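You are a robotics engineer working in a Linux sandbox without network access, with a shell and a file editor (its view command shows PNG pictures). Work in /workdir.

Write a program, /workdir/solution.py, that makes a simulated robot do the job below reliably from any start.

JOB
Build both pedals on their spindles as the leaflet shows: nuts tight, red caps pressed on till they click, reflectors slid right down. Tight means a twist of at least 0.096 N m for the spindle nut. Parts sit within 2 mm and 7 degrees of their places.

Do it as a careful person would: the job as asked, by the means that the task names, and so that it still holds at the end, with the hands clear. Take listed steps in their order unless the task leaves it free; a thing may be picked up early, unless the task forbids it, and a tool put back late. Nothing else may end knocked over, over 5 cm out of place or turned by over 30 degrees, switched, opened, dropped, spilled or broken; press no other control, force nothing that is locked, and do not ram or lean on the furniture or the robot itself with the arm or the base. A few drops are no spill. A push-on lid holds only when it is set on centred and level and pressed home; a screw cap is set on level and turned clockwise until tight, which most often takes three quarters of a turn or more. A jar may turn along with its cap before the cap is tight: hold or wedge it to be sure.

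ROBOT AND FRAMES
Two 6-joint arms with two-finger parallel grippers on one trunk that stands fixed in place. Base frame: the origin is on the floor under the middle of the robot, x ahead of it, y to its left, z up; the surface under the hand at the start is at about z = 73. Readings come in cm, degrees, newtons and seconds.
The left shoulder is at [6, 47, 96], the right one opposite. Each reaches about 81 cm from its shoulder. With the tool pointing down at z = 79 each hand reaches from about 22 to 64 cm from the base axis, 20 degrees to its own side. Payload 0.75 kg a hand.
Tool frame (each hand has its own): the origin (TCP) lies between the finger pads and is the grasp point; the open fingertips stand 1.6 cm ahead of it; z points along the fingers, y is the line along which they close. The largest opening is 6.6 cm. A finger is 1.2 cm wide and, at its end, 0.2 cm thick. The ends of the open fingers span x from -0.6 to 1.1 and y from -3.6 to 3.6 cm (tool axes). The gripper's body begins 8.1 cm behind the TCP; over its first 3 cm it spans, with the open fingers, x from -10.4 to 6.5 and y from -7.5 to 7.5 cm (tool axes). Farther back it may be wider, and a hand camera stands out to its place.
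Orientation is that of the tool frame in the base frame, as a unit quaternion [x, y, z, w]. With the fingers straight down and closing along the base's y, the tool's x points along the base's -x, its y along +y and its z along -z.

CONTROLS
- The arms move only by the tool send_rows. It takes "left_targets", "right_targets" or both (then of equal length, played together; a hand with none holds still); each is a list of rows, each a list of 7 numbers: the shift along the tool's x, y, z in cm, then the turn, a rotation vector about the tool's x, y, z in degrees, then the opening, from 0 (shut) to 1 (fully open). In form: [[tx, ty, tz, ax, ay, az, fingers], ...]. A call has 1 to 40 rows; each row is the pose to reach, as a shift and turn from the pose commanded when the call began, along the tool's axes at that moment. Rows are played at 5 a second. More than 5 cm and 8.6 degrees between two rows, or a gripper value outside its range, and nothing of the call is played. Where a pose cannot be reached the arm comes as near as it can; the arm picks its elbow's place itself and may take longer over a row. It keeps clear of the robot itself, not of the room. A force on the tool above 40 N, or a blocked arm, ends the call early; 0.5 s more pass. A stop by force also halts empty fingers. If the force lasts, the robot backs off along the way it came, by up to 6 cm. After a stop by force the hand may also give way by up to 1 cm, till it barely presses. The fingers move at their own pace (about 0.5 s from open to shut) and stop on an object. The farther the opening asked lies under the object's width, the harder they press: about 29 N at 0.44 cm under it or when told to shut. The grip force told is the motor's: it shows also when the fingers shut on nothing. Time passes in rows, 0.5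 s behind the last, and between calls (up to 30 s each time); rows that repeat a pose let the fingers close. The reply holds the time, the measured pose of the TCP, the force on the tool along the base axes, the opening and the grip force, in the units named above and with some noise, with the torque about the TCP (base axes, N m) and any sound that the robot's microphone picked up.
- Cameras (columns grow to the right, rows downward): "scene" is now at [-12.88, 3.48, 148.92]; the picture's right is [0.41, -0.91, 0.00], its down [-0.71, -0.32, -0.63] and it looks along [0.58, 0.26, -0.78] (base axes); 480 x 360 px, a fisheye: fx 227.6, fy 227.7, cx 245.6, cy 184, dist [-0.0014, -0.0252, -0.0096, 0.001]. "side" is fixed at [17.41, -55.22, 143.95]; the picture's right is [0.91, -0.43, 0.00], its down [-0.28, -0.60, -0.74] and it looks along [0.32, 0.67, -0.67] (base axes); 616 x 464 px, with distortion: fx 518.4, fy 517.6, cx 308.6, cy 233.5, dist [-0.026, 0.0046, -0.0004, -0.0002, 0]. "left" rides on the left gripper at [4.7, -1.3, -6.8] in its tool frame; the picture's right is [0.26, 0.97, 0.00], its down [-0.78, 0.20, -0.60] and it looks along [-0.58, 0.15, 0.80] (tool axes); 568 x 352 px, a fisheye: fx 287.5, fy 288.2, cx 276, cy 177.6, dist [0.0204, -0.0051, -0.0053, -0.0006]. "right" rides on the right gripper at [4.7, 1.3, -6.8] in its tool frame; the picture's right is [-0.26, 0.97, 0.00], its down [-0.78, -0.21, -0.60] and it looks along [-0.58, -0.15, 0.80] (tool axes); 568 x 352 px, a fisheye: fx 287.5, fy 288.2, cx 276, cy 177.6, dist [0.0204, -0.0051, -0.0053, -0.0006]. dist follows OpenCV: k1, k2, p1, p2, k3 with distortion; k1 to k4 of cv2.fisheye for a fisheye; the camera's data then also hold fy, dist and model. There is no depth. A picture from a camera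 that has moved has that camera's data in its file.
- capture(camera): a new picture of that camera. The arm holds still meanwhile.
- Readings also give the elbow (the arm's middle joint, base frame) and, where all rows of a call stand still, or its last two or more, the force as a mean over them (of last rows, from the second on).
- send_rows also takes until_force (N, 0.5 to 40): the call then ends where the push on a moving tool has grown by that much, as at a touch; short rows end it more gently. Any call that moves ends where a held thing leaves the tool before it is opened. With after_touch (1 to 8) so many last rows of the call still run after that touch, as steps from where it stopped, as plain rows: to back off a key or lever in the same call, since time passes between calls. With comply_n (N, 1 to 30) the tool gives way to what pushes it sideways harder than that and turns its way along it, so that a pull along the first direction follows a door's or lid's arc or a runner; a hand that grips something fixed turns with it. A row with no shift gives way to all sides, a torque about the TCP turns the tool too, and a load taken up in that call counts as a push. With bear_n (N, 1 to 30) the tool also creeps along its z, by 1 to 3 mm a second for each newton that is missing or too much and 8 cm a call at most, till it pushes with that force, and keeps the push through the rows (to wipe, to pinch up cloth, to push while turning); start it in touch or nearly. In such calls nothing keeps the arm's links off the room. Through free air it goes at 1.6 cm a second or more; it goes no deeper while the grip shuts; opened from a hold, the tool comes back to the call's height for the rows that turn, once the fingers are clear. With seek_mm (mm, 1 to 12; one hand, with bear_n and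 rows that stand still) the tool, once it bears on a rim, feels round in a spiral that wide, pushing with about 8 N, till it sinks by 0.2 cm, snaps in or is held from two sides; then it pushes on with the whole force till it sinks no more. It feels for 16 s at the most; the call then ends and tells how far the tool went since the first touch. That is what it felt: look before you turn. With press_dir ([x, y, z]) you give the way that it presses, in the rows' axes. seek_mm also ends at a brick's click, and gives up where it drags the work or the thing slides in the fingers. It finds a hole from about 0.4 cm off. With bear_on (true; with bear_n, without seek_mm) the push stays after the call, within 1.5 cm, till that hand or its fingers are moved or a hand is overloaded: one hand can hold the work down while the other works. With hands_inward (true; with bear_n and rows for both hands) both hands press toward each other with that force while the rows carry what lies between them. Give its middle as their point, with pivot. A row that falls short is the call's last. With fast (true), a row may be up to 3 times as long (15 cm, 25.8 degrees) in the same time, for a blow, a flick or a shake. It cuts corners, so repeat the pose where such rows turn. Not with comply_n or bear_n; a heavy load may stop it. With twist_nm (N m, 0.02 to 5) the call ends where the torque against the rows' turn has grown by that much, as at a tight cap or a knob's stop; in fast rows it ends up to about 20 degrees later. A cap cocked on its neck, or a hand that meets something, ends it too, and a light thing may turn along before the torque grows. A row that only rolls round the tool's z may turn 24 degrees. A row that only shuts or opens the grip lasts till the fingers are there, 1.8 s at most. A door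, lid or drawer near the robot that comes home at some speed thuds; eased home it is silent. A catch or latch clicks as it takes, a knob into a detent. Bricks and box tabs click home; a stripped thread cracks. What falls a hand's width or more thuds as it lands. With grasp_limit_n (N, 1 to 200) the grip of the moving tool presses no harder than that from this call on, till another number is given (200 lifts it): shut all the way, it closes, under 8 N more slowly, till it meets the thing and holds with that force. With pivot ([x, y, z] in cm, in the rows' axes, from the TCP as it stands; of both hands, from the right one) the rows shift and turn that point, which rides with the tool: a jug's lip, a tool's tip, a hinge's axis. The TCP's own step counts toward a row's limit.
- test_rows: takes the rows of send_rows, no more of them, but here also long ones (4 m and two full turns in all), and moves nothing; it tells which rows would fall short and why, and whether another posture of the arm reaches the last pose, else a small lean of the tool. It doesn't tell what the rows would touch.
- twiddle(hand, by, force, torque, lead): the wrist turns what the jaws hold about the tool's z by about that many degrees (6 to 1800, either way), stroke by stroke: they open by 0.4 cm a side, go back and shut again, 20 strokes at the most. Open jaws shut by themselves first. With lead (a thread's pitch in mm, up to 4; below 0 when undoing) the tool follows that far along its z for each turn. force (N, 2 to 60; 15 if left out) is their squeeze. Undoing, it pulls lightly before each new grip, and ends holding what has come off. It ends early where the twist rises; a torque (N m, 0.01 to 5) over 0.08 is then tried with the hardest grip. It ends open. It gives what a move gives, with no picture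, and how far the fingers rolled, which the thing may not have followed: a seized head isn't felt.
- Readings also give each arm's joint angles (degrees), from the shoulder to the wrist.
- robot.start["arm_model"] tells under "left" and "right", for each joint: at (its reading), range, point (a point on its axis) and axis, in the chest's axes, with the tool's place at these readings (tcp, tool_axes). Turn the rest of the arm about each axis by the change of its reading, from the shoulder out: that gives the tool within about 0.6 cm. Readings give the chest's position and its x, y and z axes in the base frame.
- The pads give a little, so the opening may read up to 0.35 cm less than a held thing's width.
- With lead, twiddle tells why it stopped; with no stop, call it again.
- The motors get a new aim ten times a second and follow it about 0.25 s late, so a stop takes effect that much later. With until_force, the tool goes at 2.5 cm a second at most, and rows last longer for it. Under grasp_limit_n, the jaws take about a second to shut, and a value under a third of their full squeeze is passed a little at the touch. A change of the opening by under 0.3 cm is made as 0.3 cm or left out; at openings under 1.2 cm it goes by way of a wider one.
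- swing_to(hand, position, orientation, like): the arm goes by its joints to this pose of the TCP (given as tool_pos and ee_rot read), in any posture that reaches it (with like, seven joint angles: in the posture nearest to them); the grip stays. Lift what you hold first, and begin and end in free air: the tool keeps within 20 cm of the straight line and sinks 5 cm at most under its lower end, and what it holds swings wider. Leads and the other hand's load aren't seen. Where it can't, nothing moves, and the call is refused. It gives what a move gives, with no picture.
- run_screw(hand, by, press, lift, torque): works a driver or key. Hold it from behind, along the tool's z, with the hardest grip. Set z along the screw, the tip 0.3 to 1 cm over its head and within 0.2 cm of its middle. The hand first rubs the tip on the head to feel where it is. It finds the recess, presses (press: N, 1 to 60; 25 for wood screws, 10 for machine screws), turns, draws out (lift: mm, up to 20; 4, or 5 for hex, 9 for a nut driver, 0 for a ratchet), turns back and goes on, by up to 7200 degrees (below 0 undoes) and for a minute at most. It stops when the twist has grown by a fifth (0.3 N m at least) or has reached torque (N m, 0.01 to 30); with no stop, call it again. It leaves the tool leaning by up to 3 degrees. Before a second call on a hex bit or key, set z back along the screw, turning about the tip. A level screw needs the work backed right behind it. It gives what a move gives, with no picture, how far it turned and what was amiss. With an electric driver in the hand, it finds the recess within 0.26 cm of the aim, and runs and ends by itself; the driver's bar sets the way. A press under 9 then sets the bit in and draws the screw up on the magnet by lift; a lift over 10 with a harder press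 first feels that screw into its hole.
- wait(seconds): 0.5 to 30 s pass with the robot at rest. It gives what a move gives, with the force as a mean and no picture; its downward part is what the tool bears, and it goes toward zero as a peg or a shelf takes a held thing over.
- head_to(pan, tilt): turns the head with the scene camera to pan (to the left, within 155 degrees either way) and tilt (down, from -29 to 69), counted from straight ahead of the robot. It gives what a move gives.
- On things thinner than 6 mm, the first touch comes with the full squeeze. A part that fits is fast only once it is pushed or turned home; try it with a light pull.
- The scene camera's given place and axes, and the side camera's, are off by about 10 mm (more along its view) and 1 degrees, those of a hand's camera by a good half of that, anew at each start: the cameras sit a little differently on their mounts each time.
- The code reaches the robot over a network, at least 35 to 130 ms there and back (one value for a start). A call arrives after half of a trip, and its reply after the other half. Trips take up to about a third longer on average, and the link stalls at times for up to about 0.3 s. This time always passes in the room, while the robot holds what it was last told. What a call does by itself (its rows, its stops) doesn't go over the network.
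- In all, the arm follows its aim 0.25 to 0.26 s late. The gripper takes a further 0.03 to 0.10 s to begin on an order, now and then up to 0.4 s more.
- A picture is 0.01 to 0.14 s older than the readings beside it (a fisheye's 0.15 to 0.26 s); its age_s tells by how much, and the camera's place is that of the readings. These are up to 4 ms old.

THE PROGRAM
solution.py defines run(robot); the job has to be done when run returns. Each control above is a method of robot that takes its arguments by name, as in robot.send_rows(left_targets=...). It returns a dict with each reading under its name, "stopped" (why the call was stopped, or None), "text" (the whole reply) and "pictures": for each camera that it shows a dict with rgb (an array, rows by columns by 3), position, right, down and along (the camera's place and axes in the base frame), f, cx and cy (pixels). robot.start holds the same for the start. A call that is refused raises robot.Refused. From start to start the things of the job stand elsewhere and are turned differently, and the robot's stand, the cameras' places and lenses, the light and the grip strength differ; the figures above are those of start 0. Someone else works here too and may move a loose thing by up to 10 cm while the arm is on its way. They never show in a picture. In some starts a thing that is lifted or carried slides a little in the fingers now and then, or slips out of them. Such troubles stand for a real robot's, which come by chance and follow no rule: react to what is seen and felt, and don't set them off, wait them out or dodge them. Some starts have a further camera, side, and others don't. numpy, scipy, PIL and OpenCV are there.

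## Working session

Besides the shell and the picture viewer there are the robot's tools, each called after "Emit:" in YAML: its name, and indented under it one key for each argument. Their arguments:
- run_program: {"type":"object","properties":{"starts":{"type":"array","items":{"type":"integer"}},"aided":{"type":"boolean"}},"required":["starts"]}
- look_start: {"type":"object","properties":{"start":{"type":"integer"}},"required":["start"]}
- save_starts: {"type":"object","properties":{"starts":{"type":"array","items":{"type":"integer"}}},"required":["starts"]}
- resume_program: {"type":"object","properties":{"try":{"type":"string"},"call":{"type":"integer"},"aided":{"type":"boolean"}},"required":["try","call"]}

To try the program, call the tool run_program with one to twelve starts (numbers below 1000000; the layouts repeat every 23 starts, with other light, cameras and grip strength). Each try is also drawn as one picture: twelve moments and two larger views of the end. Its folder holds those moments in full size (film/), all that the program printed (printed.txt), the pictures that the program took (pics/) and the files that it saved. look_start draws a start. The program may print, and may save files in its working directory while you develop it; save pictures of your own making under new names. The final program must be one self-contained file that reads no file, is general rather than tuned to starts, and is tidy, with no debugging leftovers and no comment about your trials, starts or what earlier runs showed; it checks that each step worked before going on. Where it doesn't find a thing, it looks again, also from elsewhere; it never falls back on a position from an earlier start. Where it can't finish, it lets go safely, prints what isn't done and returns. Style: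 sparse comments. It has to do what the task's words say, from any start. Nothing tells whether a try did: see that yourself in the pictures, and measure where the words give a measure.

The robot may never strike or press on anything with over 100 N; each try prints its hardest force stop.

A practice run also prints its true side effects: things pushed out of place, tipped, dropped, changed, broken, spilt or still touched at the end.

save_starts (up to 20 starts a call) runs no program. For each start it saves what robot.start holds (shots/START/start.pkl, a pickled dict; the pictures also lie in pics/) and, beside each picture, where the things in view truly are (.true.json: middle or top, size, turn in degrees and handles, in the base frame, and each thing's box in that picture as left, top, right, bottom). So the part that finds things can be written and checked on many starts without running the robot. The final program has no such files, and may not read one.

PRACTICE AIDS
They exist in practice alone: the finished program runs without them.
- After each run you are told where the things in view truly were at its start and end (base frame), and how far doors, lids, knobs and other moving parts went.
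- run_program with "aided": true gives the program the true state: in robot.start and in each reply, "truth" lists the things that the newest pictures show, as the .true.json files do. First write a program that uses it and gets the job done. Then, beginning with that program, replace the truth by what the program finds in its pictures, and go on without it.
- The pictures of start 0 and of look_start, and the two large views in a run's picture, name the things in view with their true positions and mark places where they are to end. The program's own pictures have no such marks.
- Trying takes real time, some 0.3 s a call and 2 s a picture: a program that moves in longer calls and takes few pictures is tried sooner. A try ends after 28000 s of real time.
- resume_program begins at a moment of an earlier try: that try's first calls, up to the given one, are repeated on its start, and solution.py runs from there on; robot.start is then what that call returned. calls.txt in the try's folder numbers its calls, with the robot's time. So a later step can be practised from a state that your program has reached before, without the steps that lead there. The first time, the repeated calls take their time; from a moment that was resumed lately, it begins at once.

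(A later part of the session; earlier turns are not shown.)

```bash
cd /workdir; cat src/f_arm.py src/g_filter.py src/h_find.py
```

```text
UPPER_ARM, FOREARM, WRIST = np.array([5.955, 0, 30]), 30.0, 19.97
LOWEST, HIGHEST = np.array([-170, -95, 28, -170, 12, -174.5]), np.array([170, 69, 170, 170, 124, 174.5])
MARGIN = np.array([0, 2, 2, 2, 2, 2])
OVERREACH = np.array([[0, 5, 4, 4, 4, 0.4], [0, 0.9, 4, 4, 1.9, 0.4]])
OPENING = 6.6
# How far a command leads a joint that moves backward, and one that moves forward.
LEAD = np.array([[-0.18, -2.8, -0.6, -0.3, -0.4, -0.35], [0.18, -0.45, 0.1, 0.3, 0.2, 0.35]])
LEAD_LIMITS = LEAD - [0.1, 1.0, 0.4, 0.2, 0.3, 0.2], LEAD + [0.1, 0.8, 0.4, 0.2, 0.3, 0.2]
STIFFNESS = np.array([1.0, 4.5, 4.2, 0.25, 1.0, 0.15])  # N m per degree
# Joint offsets, their share that grows with reach, the shoulder's place, and what is left at the tool.
ARM_SPREAD = np.r_[np.full(6, 2.0), 0.5, 0.5, 0.5, 0.3, 0.3, 0.3, np.full(3, 0.08), np.full(3, 0.2)]


class Arm:
    """One arm: kinematics, the error of its readings, and moves that allow for the joints' friction."""

    def __init__(self, robot, name):
        self.robot, self.name, self.side = robot, name, 1 if name == "left" else -1
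        self.shoulder = np.round(np.add(robot.start["arm_model"][name]["point"][1], robot.start["chest position"]), 1)
        self.state, self.parent, self.slot = np.zeros(len(ARM_SPREAD)), None, None
        self.read(robot.start)
        self.lens = inv(self.fk(self.q)) @ View(robot.start["pictures"][name]).told
        self.camera, self.seen_at = Thing("camera", self.lens, self), self.q
        self.lead, self.command, self.opening = LEAD, self.q, self.width
        self.held, self.locked, self.clicked, self.tint = None, False, False, np.zeros(3)

    def read(self, reply):
        def marks(q):
            return np.r_[q / 6, self.fk(q)[:3, 3], self.links(q)[0]]

        q = np.delete(reply[self.name + "_joint angles"], 2)
        slopes = np.array([marks(q + e) - marks(q) for e in 0.01 * np.eye(6)]).T / 0.01
        told = np.r_[q / 6, reply[self.name + "_tool_pos"], reply[self.name + "_elbow"]]
        self.q = q + np.linalg.lstsq(slopes, told - marks(q), rcond=None)[0]
        self.width, self.force = reply[self.name + "_width"], np.array(reply[self.name + "_force"])
        self.reply, self.pose = reply, self.tool(self.q)

    def links(self, q):
        turn = rz(-self.side * q[0])
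        elbow = self.shoulder + turn @ ry(q[1]) @ UPPER_ARM
        forearm = turn @ ry(q[1] + q[2] - 90)
        return elbow, elbow + FOREARM * forearm[:, 0], forearm

    def fk(self, q):
        _, wrist, forearm = self.links(q)
        R = forearm @ rx(-self.side * q[3]) @ ry(q[4]) @ rx(-self.side * q[5]) @ ry(90)
        return pose(wrist + WRIST * R[:, 2], R)

    def ik(self, M, otherwise=None):
        w = M[:3, 3] - WRIST * M[:3, 2] - self.shoulder
        d, upper = norm(w), norm(UPPER_ARM)
        if not 10 < d < upper + FOREARM - 0.02:
            return otherwise
        rise = np.arcsin(w[2] / d)
        lean = 90 - (rise + np.arccos((upper ** 2 + d * d - FOREARM ** 2) / (2 * upper * d))) / DEG
        drop = (np.arccos((FOREARM ** 2 + d * d - upper ** 2) / (2 * FOREARM * d)) - rise) / DEG
        W = (rz(heading(w)) @ ry(drop)).T @ M[:3, :3] @ ry(-90)
        q1 = lean - heading(UPPER_ARM[[2, 0]])
        return np.array([-self.side * heading(w), q1, drop + 90 - q1, -self.side * heading((-W[2, 0], W[1, 0])),
                         angle(W[:, 0], EX), -self.side * heading((W[0, 2], W[0, 1]))])

    def offsets(self, q, error):
        levers = np.sin((np.cumsum(q[[1, 2, 4]]) + [11, 0, 0]) * DEG)
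        sag = np.cumsum(levers[::-1])[::-1] / [3, 2, 1] * error[6:9]
        return error[:6] + [0, sag[0], sag[1], 0, sag[2], 0]

    def tool(self, q, error=None):
        """Where the tool truly is at these readings."""
        error = self.state if error is None else error
        return pose(error[9:12]) @ self.fk(q + self.offsets(q, error)) @ step(error[12:])

    def joints(self, M, margin=1.0):
        """The readings at which the tool truly is at M, or None out of reach."""
        q = self.ik(pose(-self.state[9:12]) @ M @ step(-self.state[12:]))
        if q is not None:
            q = q - self.offsets(q - self.state[:6], self.state)
            if np.all(q >= LOWEST + margin * MARGIN) and np.all(q <= HIGHEST - margin * MARGIN):
                return q

    def correct(self, state, change):
        self.state = state + change
        self.pose = self.tool(self.q)

    def slopes(self):
        here = inv(self.pose)
        return np.array([unstep(here @ self.tool(self.q, self.state + e))
                         for e in 1e-3 * np.eye(len(ARM_SPREAD))]).T / 1e-3

    def sync(self):
        """Makes the commanded pose known again; rows are relative, so their errors add up."""
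        command = np.clip(self.q + self.lead.mean(0), LOWEST, HIGHEST)
        M = self.fk(command)
        with contextlib.suppress(self.robot.Refused):
            self.read(self.robot.swing_to(hand=self.name, position=M[:3, 3].tolist(), like=np.insert(command, 2, 0).tolist(),
                                          orientation=Rotation.from_matrix(M[:3, :3]).as_quat().tolist()))
            self.command = command

    def between(self, a, b, speed):
        """Joint commands from a to b in steps of at most this many cm and 1.7 times as many degrees."""
        marks = [self.fk(a + (b - a) * s) for s in np.linspace(0, 1, 9)]
        moves = np.array([unstep(inv(M) @ N) for M, N in zip(marks, marks[1:])])
        n = 8 * max(norm(moves[:, :3]).max() / speed, norm(moves[:, 3:]).max() / (1.7 * speed))
        return [a + (b - a) * s for s in np.linspace(0, 1, int(n) + 2)[1:]]

    def leading(self, q, last):
        """The command that takes the joints from their last readings to q, and the way that each one moves."""
        way = np.sign(q - last) * (np.abs(q - last) > [0.02, 0.07, 0.1, 0.15, 0.1, 0.2])
        return q + self.lead.mean(0) + way * np.diff(self.lead, axis=0)[0] / 2, way

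    def follow(self, path, speed=4.0, load=None):
        """Leads the joints through these readings. Without a load the move is free, and it teaches the friction."""
        commands = [self.command]
        for q, last in zip(path, [self.q] + list(path)):
            command, way = self.leading(q, last)
            commands += self.between(commands[-1], command + (0 if load is None else load), speed)
        play({self: commands[1:]})
        if load is None:
            change = np.clip(path[-1] - self.q, -0.4, 0.4) * [0.2, 0.35, 0.2, 0.1, 0.1, 0.1]
            self.lead = np.clip(self.lead + change * [way < 0, way > 0], *LEAD_LIMITS)

    def line(self, A, B):
        """Readings along the straight way between two tool poses, or None out of reach."""
        x = unstep(inv(A) @ B)
        shares = np.linspace(0, 1, int(max(norm(x[:3]) / 1.5, norm(x[3:]) / 4)) + 2)[1:]
        path = [self.joints(A @ step(x * share), 0) for share in shares]
        return None if any(q is None for q in path) else path

    def slide(self, M, speed=1.5, load=None):
        path = self.line(self.pose, M)
        if not path:
            raise Failed("a place is out of reach")
        self.follow(path, speed, load)

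    def rest(self, rows=1, **options):
        """Holds still, with each joint in the middle of its friction."""
        middle = self.q + self.lead.mean(0)
        play({self: self.between(self.command, middle, 4) + [middle] * (rows - 1)}, **options)

    def nudge(self, M, point, load=None):
        """A small move to M. Only three joints take up what a point on the tool is off sideways."""
        q = self.joints(M, 0)
        if q is None:
            raise Failed("a place is out of reach")
        q = np.where(np.abs(q - self.q) < [0, 0, 0.7, 1.0, 0, 1.0], self.q, q)
        here = apply(self.tool(q), point)
        slopes = np.array([apply(self.tool(q + e), point) - here for e in 0.01 * np.eye(6)]).T / 0.01
        free = np.array([1, 1, 0.05, 0.05, 1, 0.05])
        change = np.linalg.lstsq(np.vstack([slopes * free, 0.03 * np.eye(6)]),
                                 np.r_[apply(M, point) - here, np.zeros(6)], rcond=None)[0]
        self.follow([q + free * change], 0.25, load)

    def settle(self, M, point, within=0.06, height=0.15, tries=8):
        """Brings a point on the tool to where M puts it, within this much sideways. Returns the miss."""
        for _ in range(tries):
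            miss = apply(M, point) - apply(self.pose, point)
            level = abs(miss[2]) < height
            if level and norm(miss[:2]) < within and norm(rotvec(M[:3, :3] @ self.pose[:3, :3].T)) < 1.2:
                break
            self.nudge(up(M, -miss[2] * (1 if level else 0.15)), point)
        return norm(apply(M, point) - apply(self.pose, point))

    def strain(self, force, point, torque=(0, 0, 0)):
        """How far the commands must lead the joints to push with this force at this point."""
        here = self.pose
        moves = np.array([unstep(self.tool(self.q + e) @ inv(here)) for e in 0.01 * np.eye(6)]) / 0.01
        speeds = (moves[:, :3] / DEG + np.cross(moves[:, 3:], point)) / 100
        return (speeds @ force + moves[:, 3:] @ torque) / STIFFNESS

    def jaws(self, width, **options):
        self.opening = float(np.clip(width, 0, OPENING))
        self.rest(3, **options)


def play(commands, **options):
    """Sends each arm's joint commands as rows, all at the same time."""
    arms = list(commands)
    robot = arms[0].robot
    for first in range(0, len(commands[arms[0]]), 40):
        parts = [np.clip(commands[arm][first:first + 40], LOWEST - OVERREACH[0], HIGHEST + OVERREACH[1]) for arm in arms]
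        for arm, part in zip(arms, parts):
            start = inv(arm.fk(arm.command))
            options[arm.name + "_targets"] = [unstep(start @ arm.fk(q)).tolist() + [arm.opening / OPENING] for q in part]
        try:
            reply = robot.send_rows(**options)
        except robot.Refused as refusal:
            raise Failed(refusal)
        for arm, part in zip(arms, parts):
            arm.read(reply)
            arm.command = arm.q if reply["stopped"] else part[-1]
            arm.clicked |= "snap" in reply["text"]
        if reply["stopped"]:
            for arm in arms:
                arm.sync()
            raise Stopped(reply["stopped"])


class Filter:
    """One Kalman filter over the arms' errors, the cameras' mounts and the poses of all things."""

    def __init__(self):
        self.nodes, self.cover = [], np.zeros((0, 0))

    def add(self, node, spread):
        node.slot = slice(len(self.cover), len(self.cover) + len(spread))
        self.nodes.append(node)
        self.cover = linalg.block_diag(self.cover, np.diag(np.square(spread)))
        return node

    def slopes(self, node):
        """How the node's pose changes, in its own axes, with the whole state."""
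        J = np.zeros((6, len(self.cover)))
        if node:
            J[:, node.slot] = node.slopes()
        return J + carried(node.state) @ self.slopes(node.parent) if node and node.parent else J

    def replace(self, thing, rows):
        F = np.eye(len(self.cover))
        F[thing.slot] = rows
        self.cover = F @ self.cover @ F.T

    def hand_over(self, thing, parent):
        """The thing stays where it is, but rides on another parent from now on."""
        rows = self.slopes(thing)
        thing.state, thing.parent = inv(parent.pose) @ thing.pose if parent else thing.pose, parent
        self.replace(thing, rows - carried(thing.state) @ self.slopes(parent))

    def place(self, thing, parent, state, spread):
        """Forgets where the thing was and puts it at a new pose on this parent."""
        thing.state, thing.parent = state, parent
        self.replace(thing, 0)
        self.loosen(thing, spread)

    def loosen(self, thing, spread, frame=None):
        """Adds doubt along and about the axes of a frame, by default the base's axes at the thing."""
        A = carried(inv(pose(thing.at) if frame is None else frame) @ thing.pose)
        self.cover[thing.slot, thing.slot] += A @ np.diag(np.square(spread)) @ A.T

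    def fade(self, arm):
        """What was learnt about the error at the tool fades as the arm moves on."""
        keep, spread = np.ones(len(self.cover)), np.zeros(len(self.cover))
        keep[arm.slot][12:], spread[arm.slot] = 0.97 * np.exp(-norm(arm.q - arm.seen_at) / 60), ARM_SPREAD
        self.cover = self.cover * np.outer(keep, keep) + np.diag((1 - keep ** 2) * spread ** 2)
        arm.correct(arm.state * keep[arm.slot], 0)
        arm.seen_at = arm.q

    def move(self, states, x):
        for node, state in zip(self.nodes, states):
            node.correct(state, x[node.slot])

    def in_view(self, view, things):
        """For each thing, how its pose in the camera changes with the whole state."""
        camera = self.slopes(view.camera)
        return [self.slopes(thing) - carried(inv(view.pose) @ thing.pose) @ camera for thing in things]

    def doubt(self, match, rows):
        """By how many pixels the edges of a match may be off."""
        match.search(2)
        points = match.points[::max(len(match.points) // 8, 1)]
        M = inv(match.view.pose) @ match.thing.pose
        steps = np.array([carried(pose(p))[:3] for p in points])
        spread = np.sqrt(np.einsum("nij,jk,nik->n", steps, rows @ self.cover @ rows.T, steps))
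        return np.mean(spread / norm(apply(M, points))) * match.view.f[0] * 0.7

    def fit(self, view, things, scene, start=None):
        """Fits the state to the edges of these things. Returns the matches; only good ones count."""
        states = [node.state for node in self.nodes]
        x = np.zeros(len(self.cover)) if start is None else start
        matches, spans, moved = [], None, np.inf
        for turn in itertools.count():
            self.move(states, x) if x.any() else None
            view.pose = view.camera.pose
            if moved > 2.5:
                matches = [m for m in (Match(view, thing, scene) for thing in things) if len(m.points) >= 6]
                rows, moved = self.in_view(view, [m.thing for m in matches]), 0
            if not matches:
                x = 0 * x
                break
            if spans is None:
                doubt = np.average([self.doubt(*pair) for pair in zip(matches, rows)],
                                   weights=[len(m.points) for m in matches])
                spans = [span for span in (45, 30, 20, 13, 8, 5) if span < 3.5 * doubt] + [4, 3, 3]
            last = turn == len(spans) - 1
            for m in matches:
                m.search(spans[turn])
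            used = [(m, A) for m, A in zip(matches, rows) if not last or m.support() > GOOD]
            J = np.vstack([m.slopes @ A for m, A in used] + [np.zeros((0, len(x)))])
            misses = np.concatenate([m.misses for m, _ in used] + [[]])
            weights = np.concatenate([np.full(len(m.misses), min(1, (10 + 0.06 * len(m.points)) / len(m.points)))
                                      for m, _ in used] + [[]])
            before = x
            x, information = solve(J, misses, weights, self.cover, x, spans[turn])
            if last:
                self.cover = np.linalg.solve(np.eye(len(x)) + self.cover @ information, self.cover)
                self.cover = (self.cover + self.cover.T) / 2
                break
            moved += np.abs(J @ (x - before)).max(initial=0)
        self.move(states, x)
        view.pose = view.camera.pose
        return matches


GOOD = 0.42


def coloured(view, kind):
    """The pixels that have the colour of this kind of thing."""
    red, yellow, light = np.moveaxis(view.tone - view.tint, -1, 0)
    if kind == "cap":
        return red - yellow > 0.5
    if kind == "reflector":
        return (red > 0.75) & (yellow > 0.65)
    if kind == "nut":
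        return ndimage.binary_fill_holes((yellow - 0.9 * red > 0.19) & (yellow > 0.42) & (red < 0.72))
    if kind == "bearing":
        return ndimage.binary_fill_holes((yellow < 0.03) & (light > 2))
    if kind == "holder":
        return (red < -0.1) & (yellow > 0.05)
    if kind == "board":
        return (red > 0.17) & (red < 0.75) & (yellow > 0.27)
    return (light < 2.28) & (red > -0.02) & (red < 0.36) & (yellow < 0.29)


def seen_through(view, uv, things):
    return cast(things, view.pose[:3, 3], view.rays(uv) @ view.pose[:3, :3].T)


def grid(xs, ys):
    return np.stack(np.meshgrid(xs, ys, indexing="ij"), -1).reshape(-1, 2)


def board_pose(view):
    """The board's pose from its outline in a wide view, or None."""
    xs, ys = np.arange(25, 90, 0.4), np.arange(-60, 60, 0.4)
    xy = grid(xs, ys)
    uv = view.project(np.c_[xy, np.full(len(xy), TABLE + 1.2)])
    ij = np.clip(np.round(uv), 0, view.size - 1).astype(int)
    wood = (coloured(view, "board")[ij[:, 1], ij[:, 0]] & view.shows(uv)).reshape(len(xs), -1)
    labels, count = ndimage.label(ndimage.binary_opening(wood, iterations=3))
    if count:
        points = xy[labels.ravel() == 1 + np.argmax(np.bincount(labels.ravel())[1:])]
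        corners = cv2.boxPoints(cv2.minAreaRect(points.astype(np.float32)))
        short, long = sorted(np.diff(corners[:3], axis=0), key=norm)
        if abs(norm(short) - 2 * BOARD.half[0]) < 5 and abs(norm(long) - 2 * BOARD.half[1]) < 5:
            R = rz(wrap(heading(long) + 90, 180))
            return pose(np.r_[corners.mean(0), TABLE + 0.6] - R @ BOARD.centre, R)


def resting_turns(kind, uneven):
    """The ways in which a part may lie, the upright ones first."""
    if kind == "holder":
        return [rz(a) for a in range(-40, 41, 10)]
    if kind in ("body", "reflector"):
        flat = rx(90) if kind == "body" else ry(90)
        return [rz(a) for a in range(0, 180, 15)] + [rz(a) @ flat for a in range(0, 360, 15)]
    return [np.eye(3)] + [rz(a) @ ry(tilt) for tilt in ((28, 52, 90) if uneven else (90,))
                          for a in range(0, 180 if tilt == 90 else 360, 30)]


class Window:
    """The pixels of a view around a place, for comparing a part's silhouette with its colour."""

    def __init__(self, view, kind, place, others):
        self.view, self.middle = view, view.project(place)
        half = 1.5 * MODELS[kind].radius * view.f[0] / norm(place - view.pose[:3, 3]) + 4
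        line = np.arange(-int(half), half, int(half / 18) + 1)
        uv = np.round(self.middle) + grid(line, line)
        uv = uv[view.shows(uv, 0)].astype(int)
        self.depth, stuff, which = seen_through(view, uv, others)
        plain = (stuff != STUFF["none"]) & np.array([t.kind != kind for t in others] + [True])[which]
        self.uv, self.depth, self.stuff = uv[plain], self.depth[plain], stuff[plain]
        self.rays = view.rays(self.uv) @ view.pose[:3, :3].T
        self.mask = coloured(view, kind)[self.uv[:, 1], self.uv[:, 0]]

    def compare(self, thing):
        """Overlap, union and the level shift that would bring the silhouette onto the colour."""
        depth, stuff, _ = cast([thing], self.view.pose[:3, 3], self.rays)
        shown = depth < np.minimum(self.depth + 0.3, 200)
        known = ~shown | (stuff != STUFF["none"])
        shift = np.zeros(3)
        if shown.any() and self.mask.any():
            centres = np.array([self.uv[shown].mean(0), self.uv[self.mask].mean(0)])
            shift = np.diff(self.view.at_height(centres, thing.middle[2]), axis=0)[0]
        return np.r_[np.sum(shown & self.mask & known), np.sum((shown | self.mask) & known), shift]


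def overlap(windows, thing):
    counts = np.array([window.compare(thing) for window in windows])
    shares = counts[:, :2] / np.maximum(counts[:, 1:2], 40)
    return shares[:, 0].sum() / max(shares[:, 1].sum(), 0.3), shares[:, 1] @ counts[:, 2:] / max(shares[:, 1].sum(), 0.3)


def refine(thing, views, others, spread):
    """Fits a thing's edges in several views. Returns the share of them that agree."""
    guess, x = thing.state, np.zeros(6)
    A = carried(pose(R=guess[:3, :3]))
    for span in (7, 5, 3, 3):
        matches = [m for m in (Match(view, thing, others + [thing]) for view in views) if len(m.points)]
        if not matches:
            return 0
        for m in matches:
            m.search(span)
        x, _ = solve(np.vstack([m.slopes for m in matches]), np.concatenate([m.misses for m in matches]), 0.3,
                     A @ np.diag(np.square(spread)) @ A.T, x, span)
        thing.state = guess @ step(x)
    return np.average([m.support() for m in matches], weights=[len(m.points) for m in matches])


def hollow(cap, views, end):
    """How much darker the cap's inner wall looks than its rim, if that end (0 or 1) is the open one."""
    a = np.arange(0, 360, 10) * DEG
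    ring, outward = np.c_[np.cos(a), np.sin(a), 0 * a], 2 * end - 1
    darker = []
    for view in views:
        sight = unit(apply(inv(cap.pose), view.pose[:3, 3]) - cap.model.middle)
        if 0.3 < outward * sight[2] < 0.985:
            far = ring[ring @ unit(sight * [1, 1, 0]) < -0.5]
            points = [radius * far + (0, 0, 2.1 * end - outward * depth) for radius, depth in ((1.22, 0), (1.1, 0.5))]
            uv = view.project(apply(cap.pose, points))
            if view.shows(uv).all():
                rim, wall = np.log(cv2.remap(view.rgb[..., 0], uv.astype(np.float32), None, cv2.INTER_LINEAR) + 5)
                darker.append(np.median(rim - wall))
    return np.median(darker) if darker else None
```

```bash
cd /workdir; cat src/i_bench.py src/j_plan.py
```

```text
AT_REST = (0.3, 0.3, 0.02, 0.1, 0.1, 6)
ASKEW = (0.3, 0.3, 0.2, 6, 6, 6)


class Bench(Filter):
    """What stands where, kept up to date from the pictures."""

    def __init__(self, robot):
        super().__init__()
        self.robot, self.arms = robot, [Arm(robot, name) for name in ("left", "right")]
        for arm in self.arms:
            self.add(arm, ARM_SPREAD)
            self.add(arm.camera, np.zeros(6))
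        self.things, self.lost = [], []
        self.board = self.holder = self.surroundings = None

    def new(self, kind, parent, state, spread):
        thing = self.add(Thing(kind, state, parent), spread)
        self.things.append(thing)
        return thing

    def scene(self, arm=None):
        """All that may hide something from this arm's camera, or be in its way."""
        return self.things + [self.surroundings] + [Thing("hand", a.pose) for a in self.arms if a is not arm]

    def ground(self, points):
        """The height of the table, the board or the holder's plate under these points."""
        z = np.full(len(points), TABLE)
        for thing, shape in ((self.board, BOARD), (self.holder, PLATE)):
            if thing in self.things:
                over = np.all(np.abs(apply(inv(thing.pose), points) - shape.centre)[:, :2] < shape.half[:2], 1)
                z[over] = thing.at[2] + shape.centre[2] + shape.half[2]
        return z

    def levels(self, place, radius):
        """The heights that the ground has around a place, the lowest first."""
        return np.unique(self.ground(place + radius * np.array([rz(a)[0] for a in range(0, 360, 30)])))

    def put(self, thing, M, spread):
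        """Takes a loose thing to lie at M."""
        if thing.kind in TWO_ENDED and M[2, 2] < 0:
            M = M @ thing.model.end_for_end
        self.place(thing, self.board, inv(self.board.pose) @ M, spread)
        if thing in self.lost:
            self.lost.remove(thing)
            self.things.append(thing)

    def lose(self, thing):
        if thing in self.things:
            self.things.remove(thing)
            self.lost.append(thing)

    def snap(self, arm):
        if np.abs(arm.command - arm.q - arm.lead.mean(0)).max() > 0.2:
            arm.rest()
        view = View(self.robot.capture(camera=arm.name)["pictures"][arm.name], arm.camera)
        arm.q = arm.ik(view.told @ inv(arm.lens), arm.q)
        return view

    def calibrate(self, arm):
        """Finds the camera's true place on the tool."""
        shots = []
        for width in (OPENING, 3.2):
            arm.jaws(width)
            shots.append((self.snap(arm), arm.width))
        arm.camera.state, cover, support = fit_mount(shots, arm.lens)
        self.cover[arm.camera.slot, arm.camera.slot] = cover + np.diag([1e-3] * 3 + [0] * 3)
        return support > 0.7

    def look(self, arm):
        """Takes a picture and fits all that it shows; view.support tells how well each thing agrees."""
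        view = self.snap(arm)
        self.fade(arm)
        view.hidden = finger_mask(view, arm.camera.state, arm.width)
        scene = self.scene(arm)
        firm = [t for t in self.things if t.parent is not arm and self.own_doubt(t) < 0.12 or t is self.board]
        view.support = self.lock_on(view, firm, scene) if not arm.locked else self.try_fit(view, firm, scene, 0)
        arm.locked = bool(view.support)
        if not arm.locked:
            return view
        for thing in self.things:
            if thing not in firm:
                view.support.update(self.try_fit(view, [thing], scene, 0))
            if view.support.get(thing, 1) < (0.85 if thing is arm.held else GOOD) and thing.kind != "board":
                self.refit(view, thing, scene)
        uv = grid(np.arange(5, view.size[0], 16), np.arange(5, view.size[1], 16))
        uv = uv[view.shows(uv) & (seen_through(view, uv, scene)[1] == STUFF["wood"])]
        if len(uv) > 30:
            arm.tint = np.median(view.tone[uv[:, 1], uv[:, 0]], 0) - TONES[STUFF["wood"]]
        view.tint, view.on_board = arm.tint, inv(self.board.pose) @ view.pose
        if not any(thing.kind == "body" for thing in self.lost):
            for thing in self.loose():
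                if view.support.get(thing, 1) < GOOD and self.vanished(view, thing):
                    self.lose(thing)
                    self.recover([view])
        return view

    def loose(self, kind=None):
        return [t for t in self.things if t.parent in (self.board, None) and t.kind in SEAT and kind in (None, t.kind)]

    def vanished(self, view, thing):
        """Whether the thing's place looks just like what lies around it."""
        others = [other for other in self.scene(view.camera.parent) if other is not thing]
        window = Window(view, thing.kind, thing.middle, others)
        shown = cast([thing], view.pose[:3, 3], window.rays)[0] < np.minimum(window.depth + 0.3, 200)
        if shown.sum() < 30 or norm((window.middle - view.c) / view.f) > 0.85:
            return False
        tones, plain = view.tone[window.uv[:, 1], window.uv[:, 0]], 0
        for stuff in np.intersect1d(window.stuff[shown], window.stuff[~shown]):
            around = np.median(tones[~shown & (window.stuff == stuff)], 0)
            plain += np.sum(norm(tones[shown & (window.stuff == stuff)] - around) < 0.15)
        return plain > shown.sum() * (0.88 if thing.kind in ("nut", "bearing") else 0.5)

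    def agrees(self, view, thing):
        """Whether the view's edges or colours bear out where the thing is taken to be, as far as it shows that."""
        others = [other for other in self.scene(view.camera.parent) if other is not thing]
        both, either = Window(view, thing.kind, thing.middle, others).compare(thing)[:2]
        return view.support.get(thing, 0) > 0.3 or both > 0.45 * either - 10

    def own_doubt(self, thing):
        return np.sqrt(np.trace(self.cover[thing.slot, thing.slot][:3, :3]))

    def refit(self, view, thing, scene):
        """Tries the ways in which a thing may have moved unnoticed, and keeps one that agrees clearly better."""
        if thing.parent in self.arms:
            spread, frame = np.array([0.25, 0.02, 0.25, 0.5, 6, 0.5]), thing.parent.pose
        elif thing.parent in (None, self.board):
            spread, frame = np.array([0.5, 0.5, 0.01, 0.1, 0.1, 4]), None
        else:
            spread, frame = np.array([0.05, 0.05, 0.4, 1, 1, 8]), None
        state, before, ways = thing.state, view.support[thing], [(1, 0)]
        if before < GOOD and thing.kind == "body" and thing not in self.loose():
            ways += [(1, turn) for turn in sorted(range(-84, 85, 12), key=abs)[1:]]
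        if before < GOOD and thing.parent in self.arms:
            ways.append((2.5, 0))
        for scale, turn in ways:
            thing.state = state @ pose(R=rz(turn))
            doubts = [(scale * spread, frame), ((0, 0, 0, 0, 0, 6 * (thing.kind == "body")), thing.pose)]
            support = self.try_fit(view, [thing], scene, max(0.6, before + 0.12), doubts)
            if support:
                return view.support.update(support)
        thing.state = state

    def try_fit(self, view, things, scene, least, doubts=(), start=None):
        """A fit that is taken back unless it reaches this support."""
        states, cover = [node.state for node in self.nodes], self.cover.copy()
        for doubt in doubts:
            self.loosen(things[0], *doubt)
        matches = self.fit(view, things, scene, start)
        agreeing = sum(m.support() * len(m.points) for m in matches)
        if least and agreeing < max(least * sum(len(m.points) for m in matches), 12):
            self.move(states, np.zeros(len(cover)))
            self.cover, view.pose = cover, view.camera.pose
            return {}
        return {m.thing: m.support() for m in matches}

    def lock_on(self, view, things, scene):
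        """The first fit for an arm, from several guesses at its errors."""
        random = np.random.default_rng(0)
        for attempt in range(12):
            start = random.multivariate_normal(np.zeros(len(self.cover)), self.cover, check_valid="ignore")
            support = self.try_fit(view, things, scene, 0.65, start=start * min(attempt, 1))
            if support:
                return support
        return {}

    def strays(self, view, kind):
        """Places where the view shows this kind's colour and no known thing explains it."""
        model = MODELS[kind]
        labels, count = ndimage.label(ndimage.binary_closing(coloured(view, kind), iterations=2) & ~view.hidden)
        scene, places = self.scene(view.camera.parent), []
        for label in np.flatnonzero(np.bincount(labels.ravel()) >= 14)[1:]:
            uv = np.argwhere(labels == label)[:, ::-1]
            every = len(uv) // 300 + 1
            uv = uv[::every]
            _, stuff, which = seen_through(view, uv, scene)
            uv = uv[(stuff != STUFF["none"]) & np.array([t.kind != kind for t in scene] + [True])[which]]
            if len(uv) < 0.5 * len(stuff) and kind != "body" or len(uv) * every < 14:
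                continue
            height = min(model.middle[2], 3.2) if kind != "holder" else 1.4
            place = view.at_height(uv.mean(0), TABLE + 1.2 + height)
            place = view.at_height(uv.mean(0), self.ground(place[None])[0] + height)
            area = len(uv) * every * (norm(place - view.pose[:3, 3]) / view.f[0]) ** 2
            size = np.sort(model.high - model.low)
            x, y, _ = apply(inv(self.board.pose), place)
            if 0.2 * size[0] * size[1] < area < 3 * size[1] * size[2] and -33 < x < 15 and abs(y) < 42:
                places.append((area, place))
        return [place for _, place in sorted(places, key=lambda p: -p[0])]

    def identify(self, kind, place, views):
        """The pose in which a part near this place agrees best with the views: score, pose, spread."""
        others, model = self.things + [self.surroundings], MODELS[kind]
        views = sorted((v for v in views if v.shows(v.project(place), 8)), key=lambda v: norm(v.pose[:3, 3] - place))
        windows = [w for w in (Window(view, kind, place, others) for view in views[:7]) if w.mask.sum() > 5]
        windows = [w for w in windows if w.mask.mean() > 0.65 * np.median([w.mask.mean() for w in windows])][:4]
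        views, levels, tries = [window.view for window in windows], self.levels(place, model.radius + 0.3), []
        for level in levels if windows else ():
            for R in resting_turns(kind, level < levels[-1]):
                thing, shift = Thing(kind, pose(place - R @ model.middle, R)), np.zeros(3)
                thing.state[2, 3] = level - np.min(model.points @ R[2])
                for _ in range(3):
                    thing.state = pose(shift) @ thing.state
                    score, shift = overlap(windows, thing)
                upright = R[2, 2] > 0.99
                tries.append((score + 0.06 * upright, thing, ASKEW if level < levels[-1] and not upright else AT_REST))
        best = 0, None, None
        for _, thing, spread in sorted(tries, key=lambda t: -t[0])[:6]:
            bonus = 0.04 * (thing.axis[2] > 0.99)
            support = refine(thing, views, others, np.multiply(spread, 2))
            score = 0.6 * overlap(windows, thing)[0] + 0.4 * support + bonus
            if score > best[0]:
                best = score, thing, spread
        score, thing, spread = best
        if thing and kind == "cap":
            top, foot = hollow(thing, views, 1), hollow(thing, views, 0)
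            if (0.2 if top is None else top) > (0.2 if foot is None else foot):
                thing.state = thing.state @ thing.model.end_for_end
        return score, thing and thing.state, spread

    def recover(self, views):
        """Looks for the lost things in these views."""
        views = [view for view in views if view.support]
        for view in views:
            view.pose = self.board.pose @ view.on_board
        for kind in dict.fromkeys(thing.kind for thing in self.lost):
            tried = []
            for view in views:
                for place in self.strays(view, kind):
                    lost = [thing for thing in self.lost if thing.kind == kind]
                    if lost and all(norm(place - other) > 1.2 for other in tried):
                        tried.append(place)
                        score, M, spread = self.identify(kind, place, views)
                        if score > 0.55:
                            self.put(min(lost, key=lambda thing: norm(thing.at - place)), M, spread)


# How high over a part's foot the fingertips pinch it, how wide it is there, and how hard it is squeezed.
GRIP = {"body": (6.0, 2.5, 200), "bearing": (0.0, 1.9, 200), "nut": (0.25, 1.76, 200), "cap": (1.0, 2.6, 15),
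        "reflector": (4.2, 0.55, 200)}
DRAW = 14
CORNERS = np.array([[-0.17, 0, 1.6], [0.83, 0, 1.6]])


@functools.lru_cache(None)
def hand_points(width):
    """Points on the gripper (tool axes) and the room that each one needs."""
    rows = []
    for back in np.r_[0, 0.4, 0.9, np.arange(1.5, 8.4, 0.75)]:
        xs = np.linspace(-0.17 - 0.36 * back, 0.83 + 0.2 * back, int(3 + 0.7 * back))
        ys = width / 2 + np.array([0.1 * back, min(0.22 + 0.44 * back, 3.1)])
        rows += [(x, s * y, 1.6 - back, min(0.15 * back, 0.6)) for x in xs for y in ys for s in (1, -1)]
    rows += itertools.product((-3, -1.5, 0, 1.5, 3), np.arange(-7, 7.1, 1.4), (-8.5, -11), [1.2])
    rows += [(x, y, z, 1.1) for x, z in ((-4.5, -8.7), (-6, -8.7), (-7.5, -8.7), (-9, -9.2), (-10, -9.8), (-9, -12.5),
                                         (4.7, -7.2), (6, -7.4), (6, -9.5)) for y in (-2.2, -0.7, 0.7, 2.2)]
    rows += [(0, 0, z, 4.5) for z in (-14, -17, -20)]
    return np.array(rows)


def clearance(points, room, things):
    least = min(np.min(points[:, 2] - TABLE - room), 3)
    for thing in things:
        M, model = thing.pose, thing.model
        local = (points - M[:3, 3]) @ M[:3, :3]
        close = np.maximum(model.low - local, local - model.high).max(1) < room + least
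        if close.any():
            least = min(least, np.min(model.distance(local[close]) - room[close]))
    return least


def hand_room(M, width, things, held=None):
    """How far the hand at M, with what it holds, stays clear of these things."""
    points = hand_points(round(width, 1))
    if held:
        points = np.vstack([points, np.pad(apply(held.state, held.model.points), ((0, 0), (0, 1)))])
    return clearance(apply(M, points[:, :3]), points[:, 3], things)


def effort(arm, M, rise=0):
    """How awkward a pose is, or the one that lies so much higher; inf out of reach."""
    worst = 0
    for height in {0, rise}:
        q = arm.joints(up(M, height))
        if q is None:
            return np.inf
        worst = max(worst, (max(75 - q[2], 0) / 28) ** 2 + (max(38 - q[4], 0) / 16) ** 2
                    + (max(abs(q[5]) - 160, 0) / 12) ** 2 + (q[3] / 110) ** 2)
    return worst + (max(angle(M[:3, :3] @ arm.lens[:3, 2], -EZ) - 45, 0) / 25) ** 2


def best_clear(options, things, widths, rises, limit=np.inf):
    """Of (cost, tool pose, ...) options, the cheapest at which the hand has room, also on its way down."""
    best = None
    for cost, M, *rest in sorted(options, key=lambda option: option[0])[:80]:
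        for rise, width in itertools.product(rises, widths):
            if cost < limit:
                room = hand_room(up(M, rise), width, things)
                cost += 2 * max(0.25 - room, 0) if room > 0 else np.inf
        if cost < limit:
            limit, best = cost, (cost, M, *rest)
    return best


def pinch(height, azimuth, tilt, flip):
    """The tool's pose in a part's frame, with the fingers' lowest corner on its axis at this height."""
    R = aim(azimuth, tilt, flip)
    corner = R @ (FINGERTIP - 0.5 * np.clip(R[2, 0] / 0.4, -1, 1) * EX)
    return pose((-corner[0], -corner[1], height - np.min(CORNERS @ R[2])), R)


def breadth(kind, grip):
    """A part's width between the jaws, given its pose in the tool."""
    return 2 * MODELS[kind].high[1] if kind == "reflector" and abs(grip[1, 1]) > 0.7 else GRIP[kind][1]


def radial(arm, point):
    return heading(point - arm.shoulder)


def station(arm, x, y, z, turn, tilt):
    """A pose on the arm's own side, with the camera looking down."""
    point = np.array([x, arm.side * y, z])
    return pose(point, aim(radial(arm, point) - arm.side * turn, tilt, True))


def raised(arm, M, height):
    """A pose like M at this height or above, drawn in toward the shoulder as far as reach asks."""
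    M = up(M, max(height - M[2, 3], 0))
    inward = pose(rz(radial(arm, M[:3, 3])) @ (-0.7, 0, 0))
    for _ in range(25):
        if arm.joints(M, 0) is not None:
            return M
        M = inward @ M


class Planner(Bench):
    """Chooses ways, viewpoints, grips and places."""

    def others(self, part=None):
        return [thing for thing in self.things if thing is not part] + [self.surroundings]

    def route(self, arm, goal):
        """Three legs of readings: up, across and down, no higher than is needed."""
        things = [thing for thing in self.scene(arm) if thing is not arm.held]
        width = arm.width if arm.held else max(arm.width, arm.opening)

        def room(path):
            return min(hand_room(arm.tool(q), width, things, arm.held) for q in path)

        if arm.joints(goal, 0) is None:
            raise Failed("a place is out of reach")
        tight, best = min(room([arm.q, arm.joints(goal, 0)]) - 0.15, 0.4), (-0.8, None)
        for height in (0, 80, 83, 86, 89, 92, 96, 101):
            A, B = raised(arm, arm.pose, height), raised(arm, goal, height)
            if A is None or B is None:
                continue
            rising, sinking = arm.line(arm.pose, A), arm.line(B, goal)
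            if rising and sinking:
                across = [rising[-1]] + arm.between(rising[-1], arm.joints(B, 0), 2)
                margin = min(room(across) - 1.3, room(rising + sinking) - tight)
                if margin > best[0]:
                    best = margin, [rising, across[-1:], sinking]
                if margin >= 0:
                    break
        if not best[1]:
            raise Failed("there is no free way for the hand")
        return best[1]

    def vantages(self, arm, place, distance, count):
        """Tool poses that show a place from different sides."""
        options, chosen, things = [], [], self.others(arm.held)
        for turn, tilt, flip in itertools.product(range(-100, 101, 25), (0, 15, 35, 50), (True, False)):
            R = aim(radial(arm, place) + turn, tilt, flip)
            M = pose(place - distance * R[:, 2], R)
            eye = apply(M, arm.lens[:3, 3])
            options.append((effort(arm, M) + ((angle(eye - place, EZ) - 30) / 18) ** 2, M, eye))
        for cost, M, eye in sorted(options, key=lambda option: option[0]):
            if cost < 7 and all(angle(eye - place, other - place) > 35 for _, other in chosen):
                in_sight = cast(things, eye, unit(place - eye)[None])[0][0] > norm(place - eye) - 4.5
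                if len(chosen) < count and in_sight and hand_room(M, arm.opening, things) > 1:
                    chosen.append((M, eye))
        return [M for M, _ in chosen]

    def grasps(self, part):
        """Ways to hold a part: the pose that it is taken to have, and (cost, tool pose) options that hold it alike."""
        height, flat = GRIP[part.kind][0], part.kind == "reflector"
        liked = 30 if part.kind == "body" else 0
        for tilt, flip, end in itertools.product(sorted(range(0, 71, 5), key=lambda t: abs(t - liked)), (True, False),
                                                 (np.eye(4), part.model.end_for_end)):
            frame, options = part.pose @ end, []
            for azimuth in range(0, 360, 90 if flat else 10):
                lengthwise = abs(wrap(azimuth, 180)) > 20
                M = frame @ pinch(height + 0.22 * (part.kind == "body" and lengthwise), azimuth, tilt, flip)
                if abs(M[2, 1]) < 0.1 + 0.2 * flat and M[2, 2] < -0.3:
                    corners = apply(M, CORNERS)
                    lift = max(np.max(self.ground(corners) + 0.16 - corners[:, 2]), 0)
                    cost = ((tilt - liked) / 25) ** 2 + {"body": lengthwise, "reflector": 4 - 4 * lengthwise}.get(part.kind, 0)
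                    if lift < 0.9:
                        options.append((cost + 2 * lift, up(M, lift)))
            for group in [[option] for option in options] if flat else [options]:
                yield frame if part.kind in TWO_ENDED else part.pose, group

    def placing(self, arm, part, grip, goals, rise, limit=np.inf):
        """Of (cost, goal) options, the best for a part held in this grip: cost, tool pose, goal."""
        poses = [(cost, goal.pose @ inv(grip), goal) for cost, goal in goals]
        options = [(cost + effort(arm, M, rise), M, goal) for cost, M, goal in poses if M[2, 2] < -0.3 and cost < limit]
        return best_clear(options, self.others(part), [breadth(part.kind, grip) + 1], (0, 2), limit)

    def transfer(self, part, goals, rise, limit=np.inf):
        """The best arm and grip for taking a part to one of goals(grip): arm, tool pose, part's pose, opening."""
        best = None
        for arm in sorted(self.arms, key=lambda arm: norm(part.at - arm.shoulder)):
            for frame, options in self.grasps(part):
                options = [(cost + effort(arm, M, 2.5), M) for cost, M in options if cost < limit]
                for gap in (1.8, 0.9) if options else ():
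                    width = breadth(part.kind, inv(options[0][1]) @ frame)
                    taking = best_clear(options, self.others(), (width + gap, width + 0.5), (0, 1.5, 3.5), limit - (1.8 - gap))
                    if taking:
                        cost, grip = taking[0] + 1.8 - gap, inv(taking[1]) @ frame
                        leaving = self.placing(arm, part, grip, goals(grip), rise, limit - cost)
                        if leaving:
                            limit, best = cost + leaving[0], (arm, taking[1], frame, width + gap)
                        break
        return best

    def free_spots(self, part, side):
        """Level, empty places near the robot, the best for the arm of this side first."""
        things, spots = [thing for thing in self.others(part) if thing is not self.board], []
        reach, taken = norm(part.model.high[:2]), Thing("holder", self.workplace())
        for x, y in grid(np.arange(32, 51, 2.5), np.arange(-36, 37, 3)):
            levels = self.levels(np.array([x, y, 0]), reach + 1.2)
            point = np.array([x, y, levels[0] + 1.2])
            room = min(thing.model.distance(apply(inv(thing.pose), point[None]))[0] for thing in things + [taken])
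            if len(levels) == 1 and room > reach + 3:
                spots.append((norm(point[:2] - (40, 22 * side)) / 12 + 0.4 * max(reach + 6 - room, 0), point - 1.2 * EZ))
        return sorted(spots, key=lambda spot: spot[0])

    def workplace(self):
        """Where the holder stands while the pedals are built: as near as the board allows."""
        M = self.board.pose @ pose((-DRAW, 0, 0))
        return pose((0, -M[1, 3], 0)) @ M

    def resting(self, part, spots, lying, grip):
        """(cost, goal) options for setting a part down; upright, or also on its side."""
        level = rz(90 - heading(grip[1]))
        tilts = [(0, 0)] + [(t, 1.5) for t in (20, -20) if part.kind in ("nut", "bearing")]
        goals = []
        for tilt, extra in tilts + [(t, 8) for t in (90, -90) if lying]:
            R = ry(tilt) @ level
            for (cost, point), azimuth in itertools.product(spots, range(0, 360, 20)):
                foot = point - rz(azimuth) @ R @ part.model.middle * [1, 1, 0] - EZ * np.min(part.model.points @ R[2])
                goals.append((cost + extra, Thing(part.kind, pose(foot, rz(azimuth) @ R))))
        return goals
```

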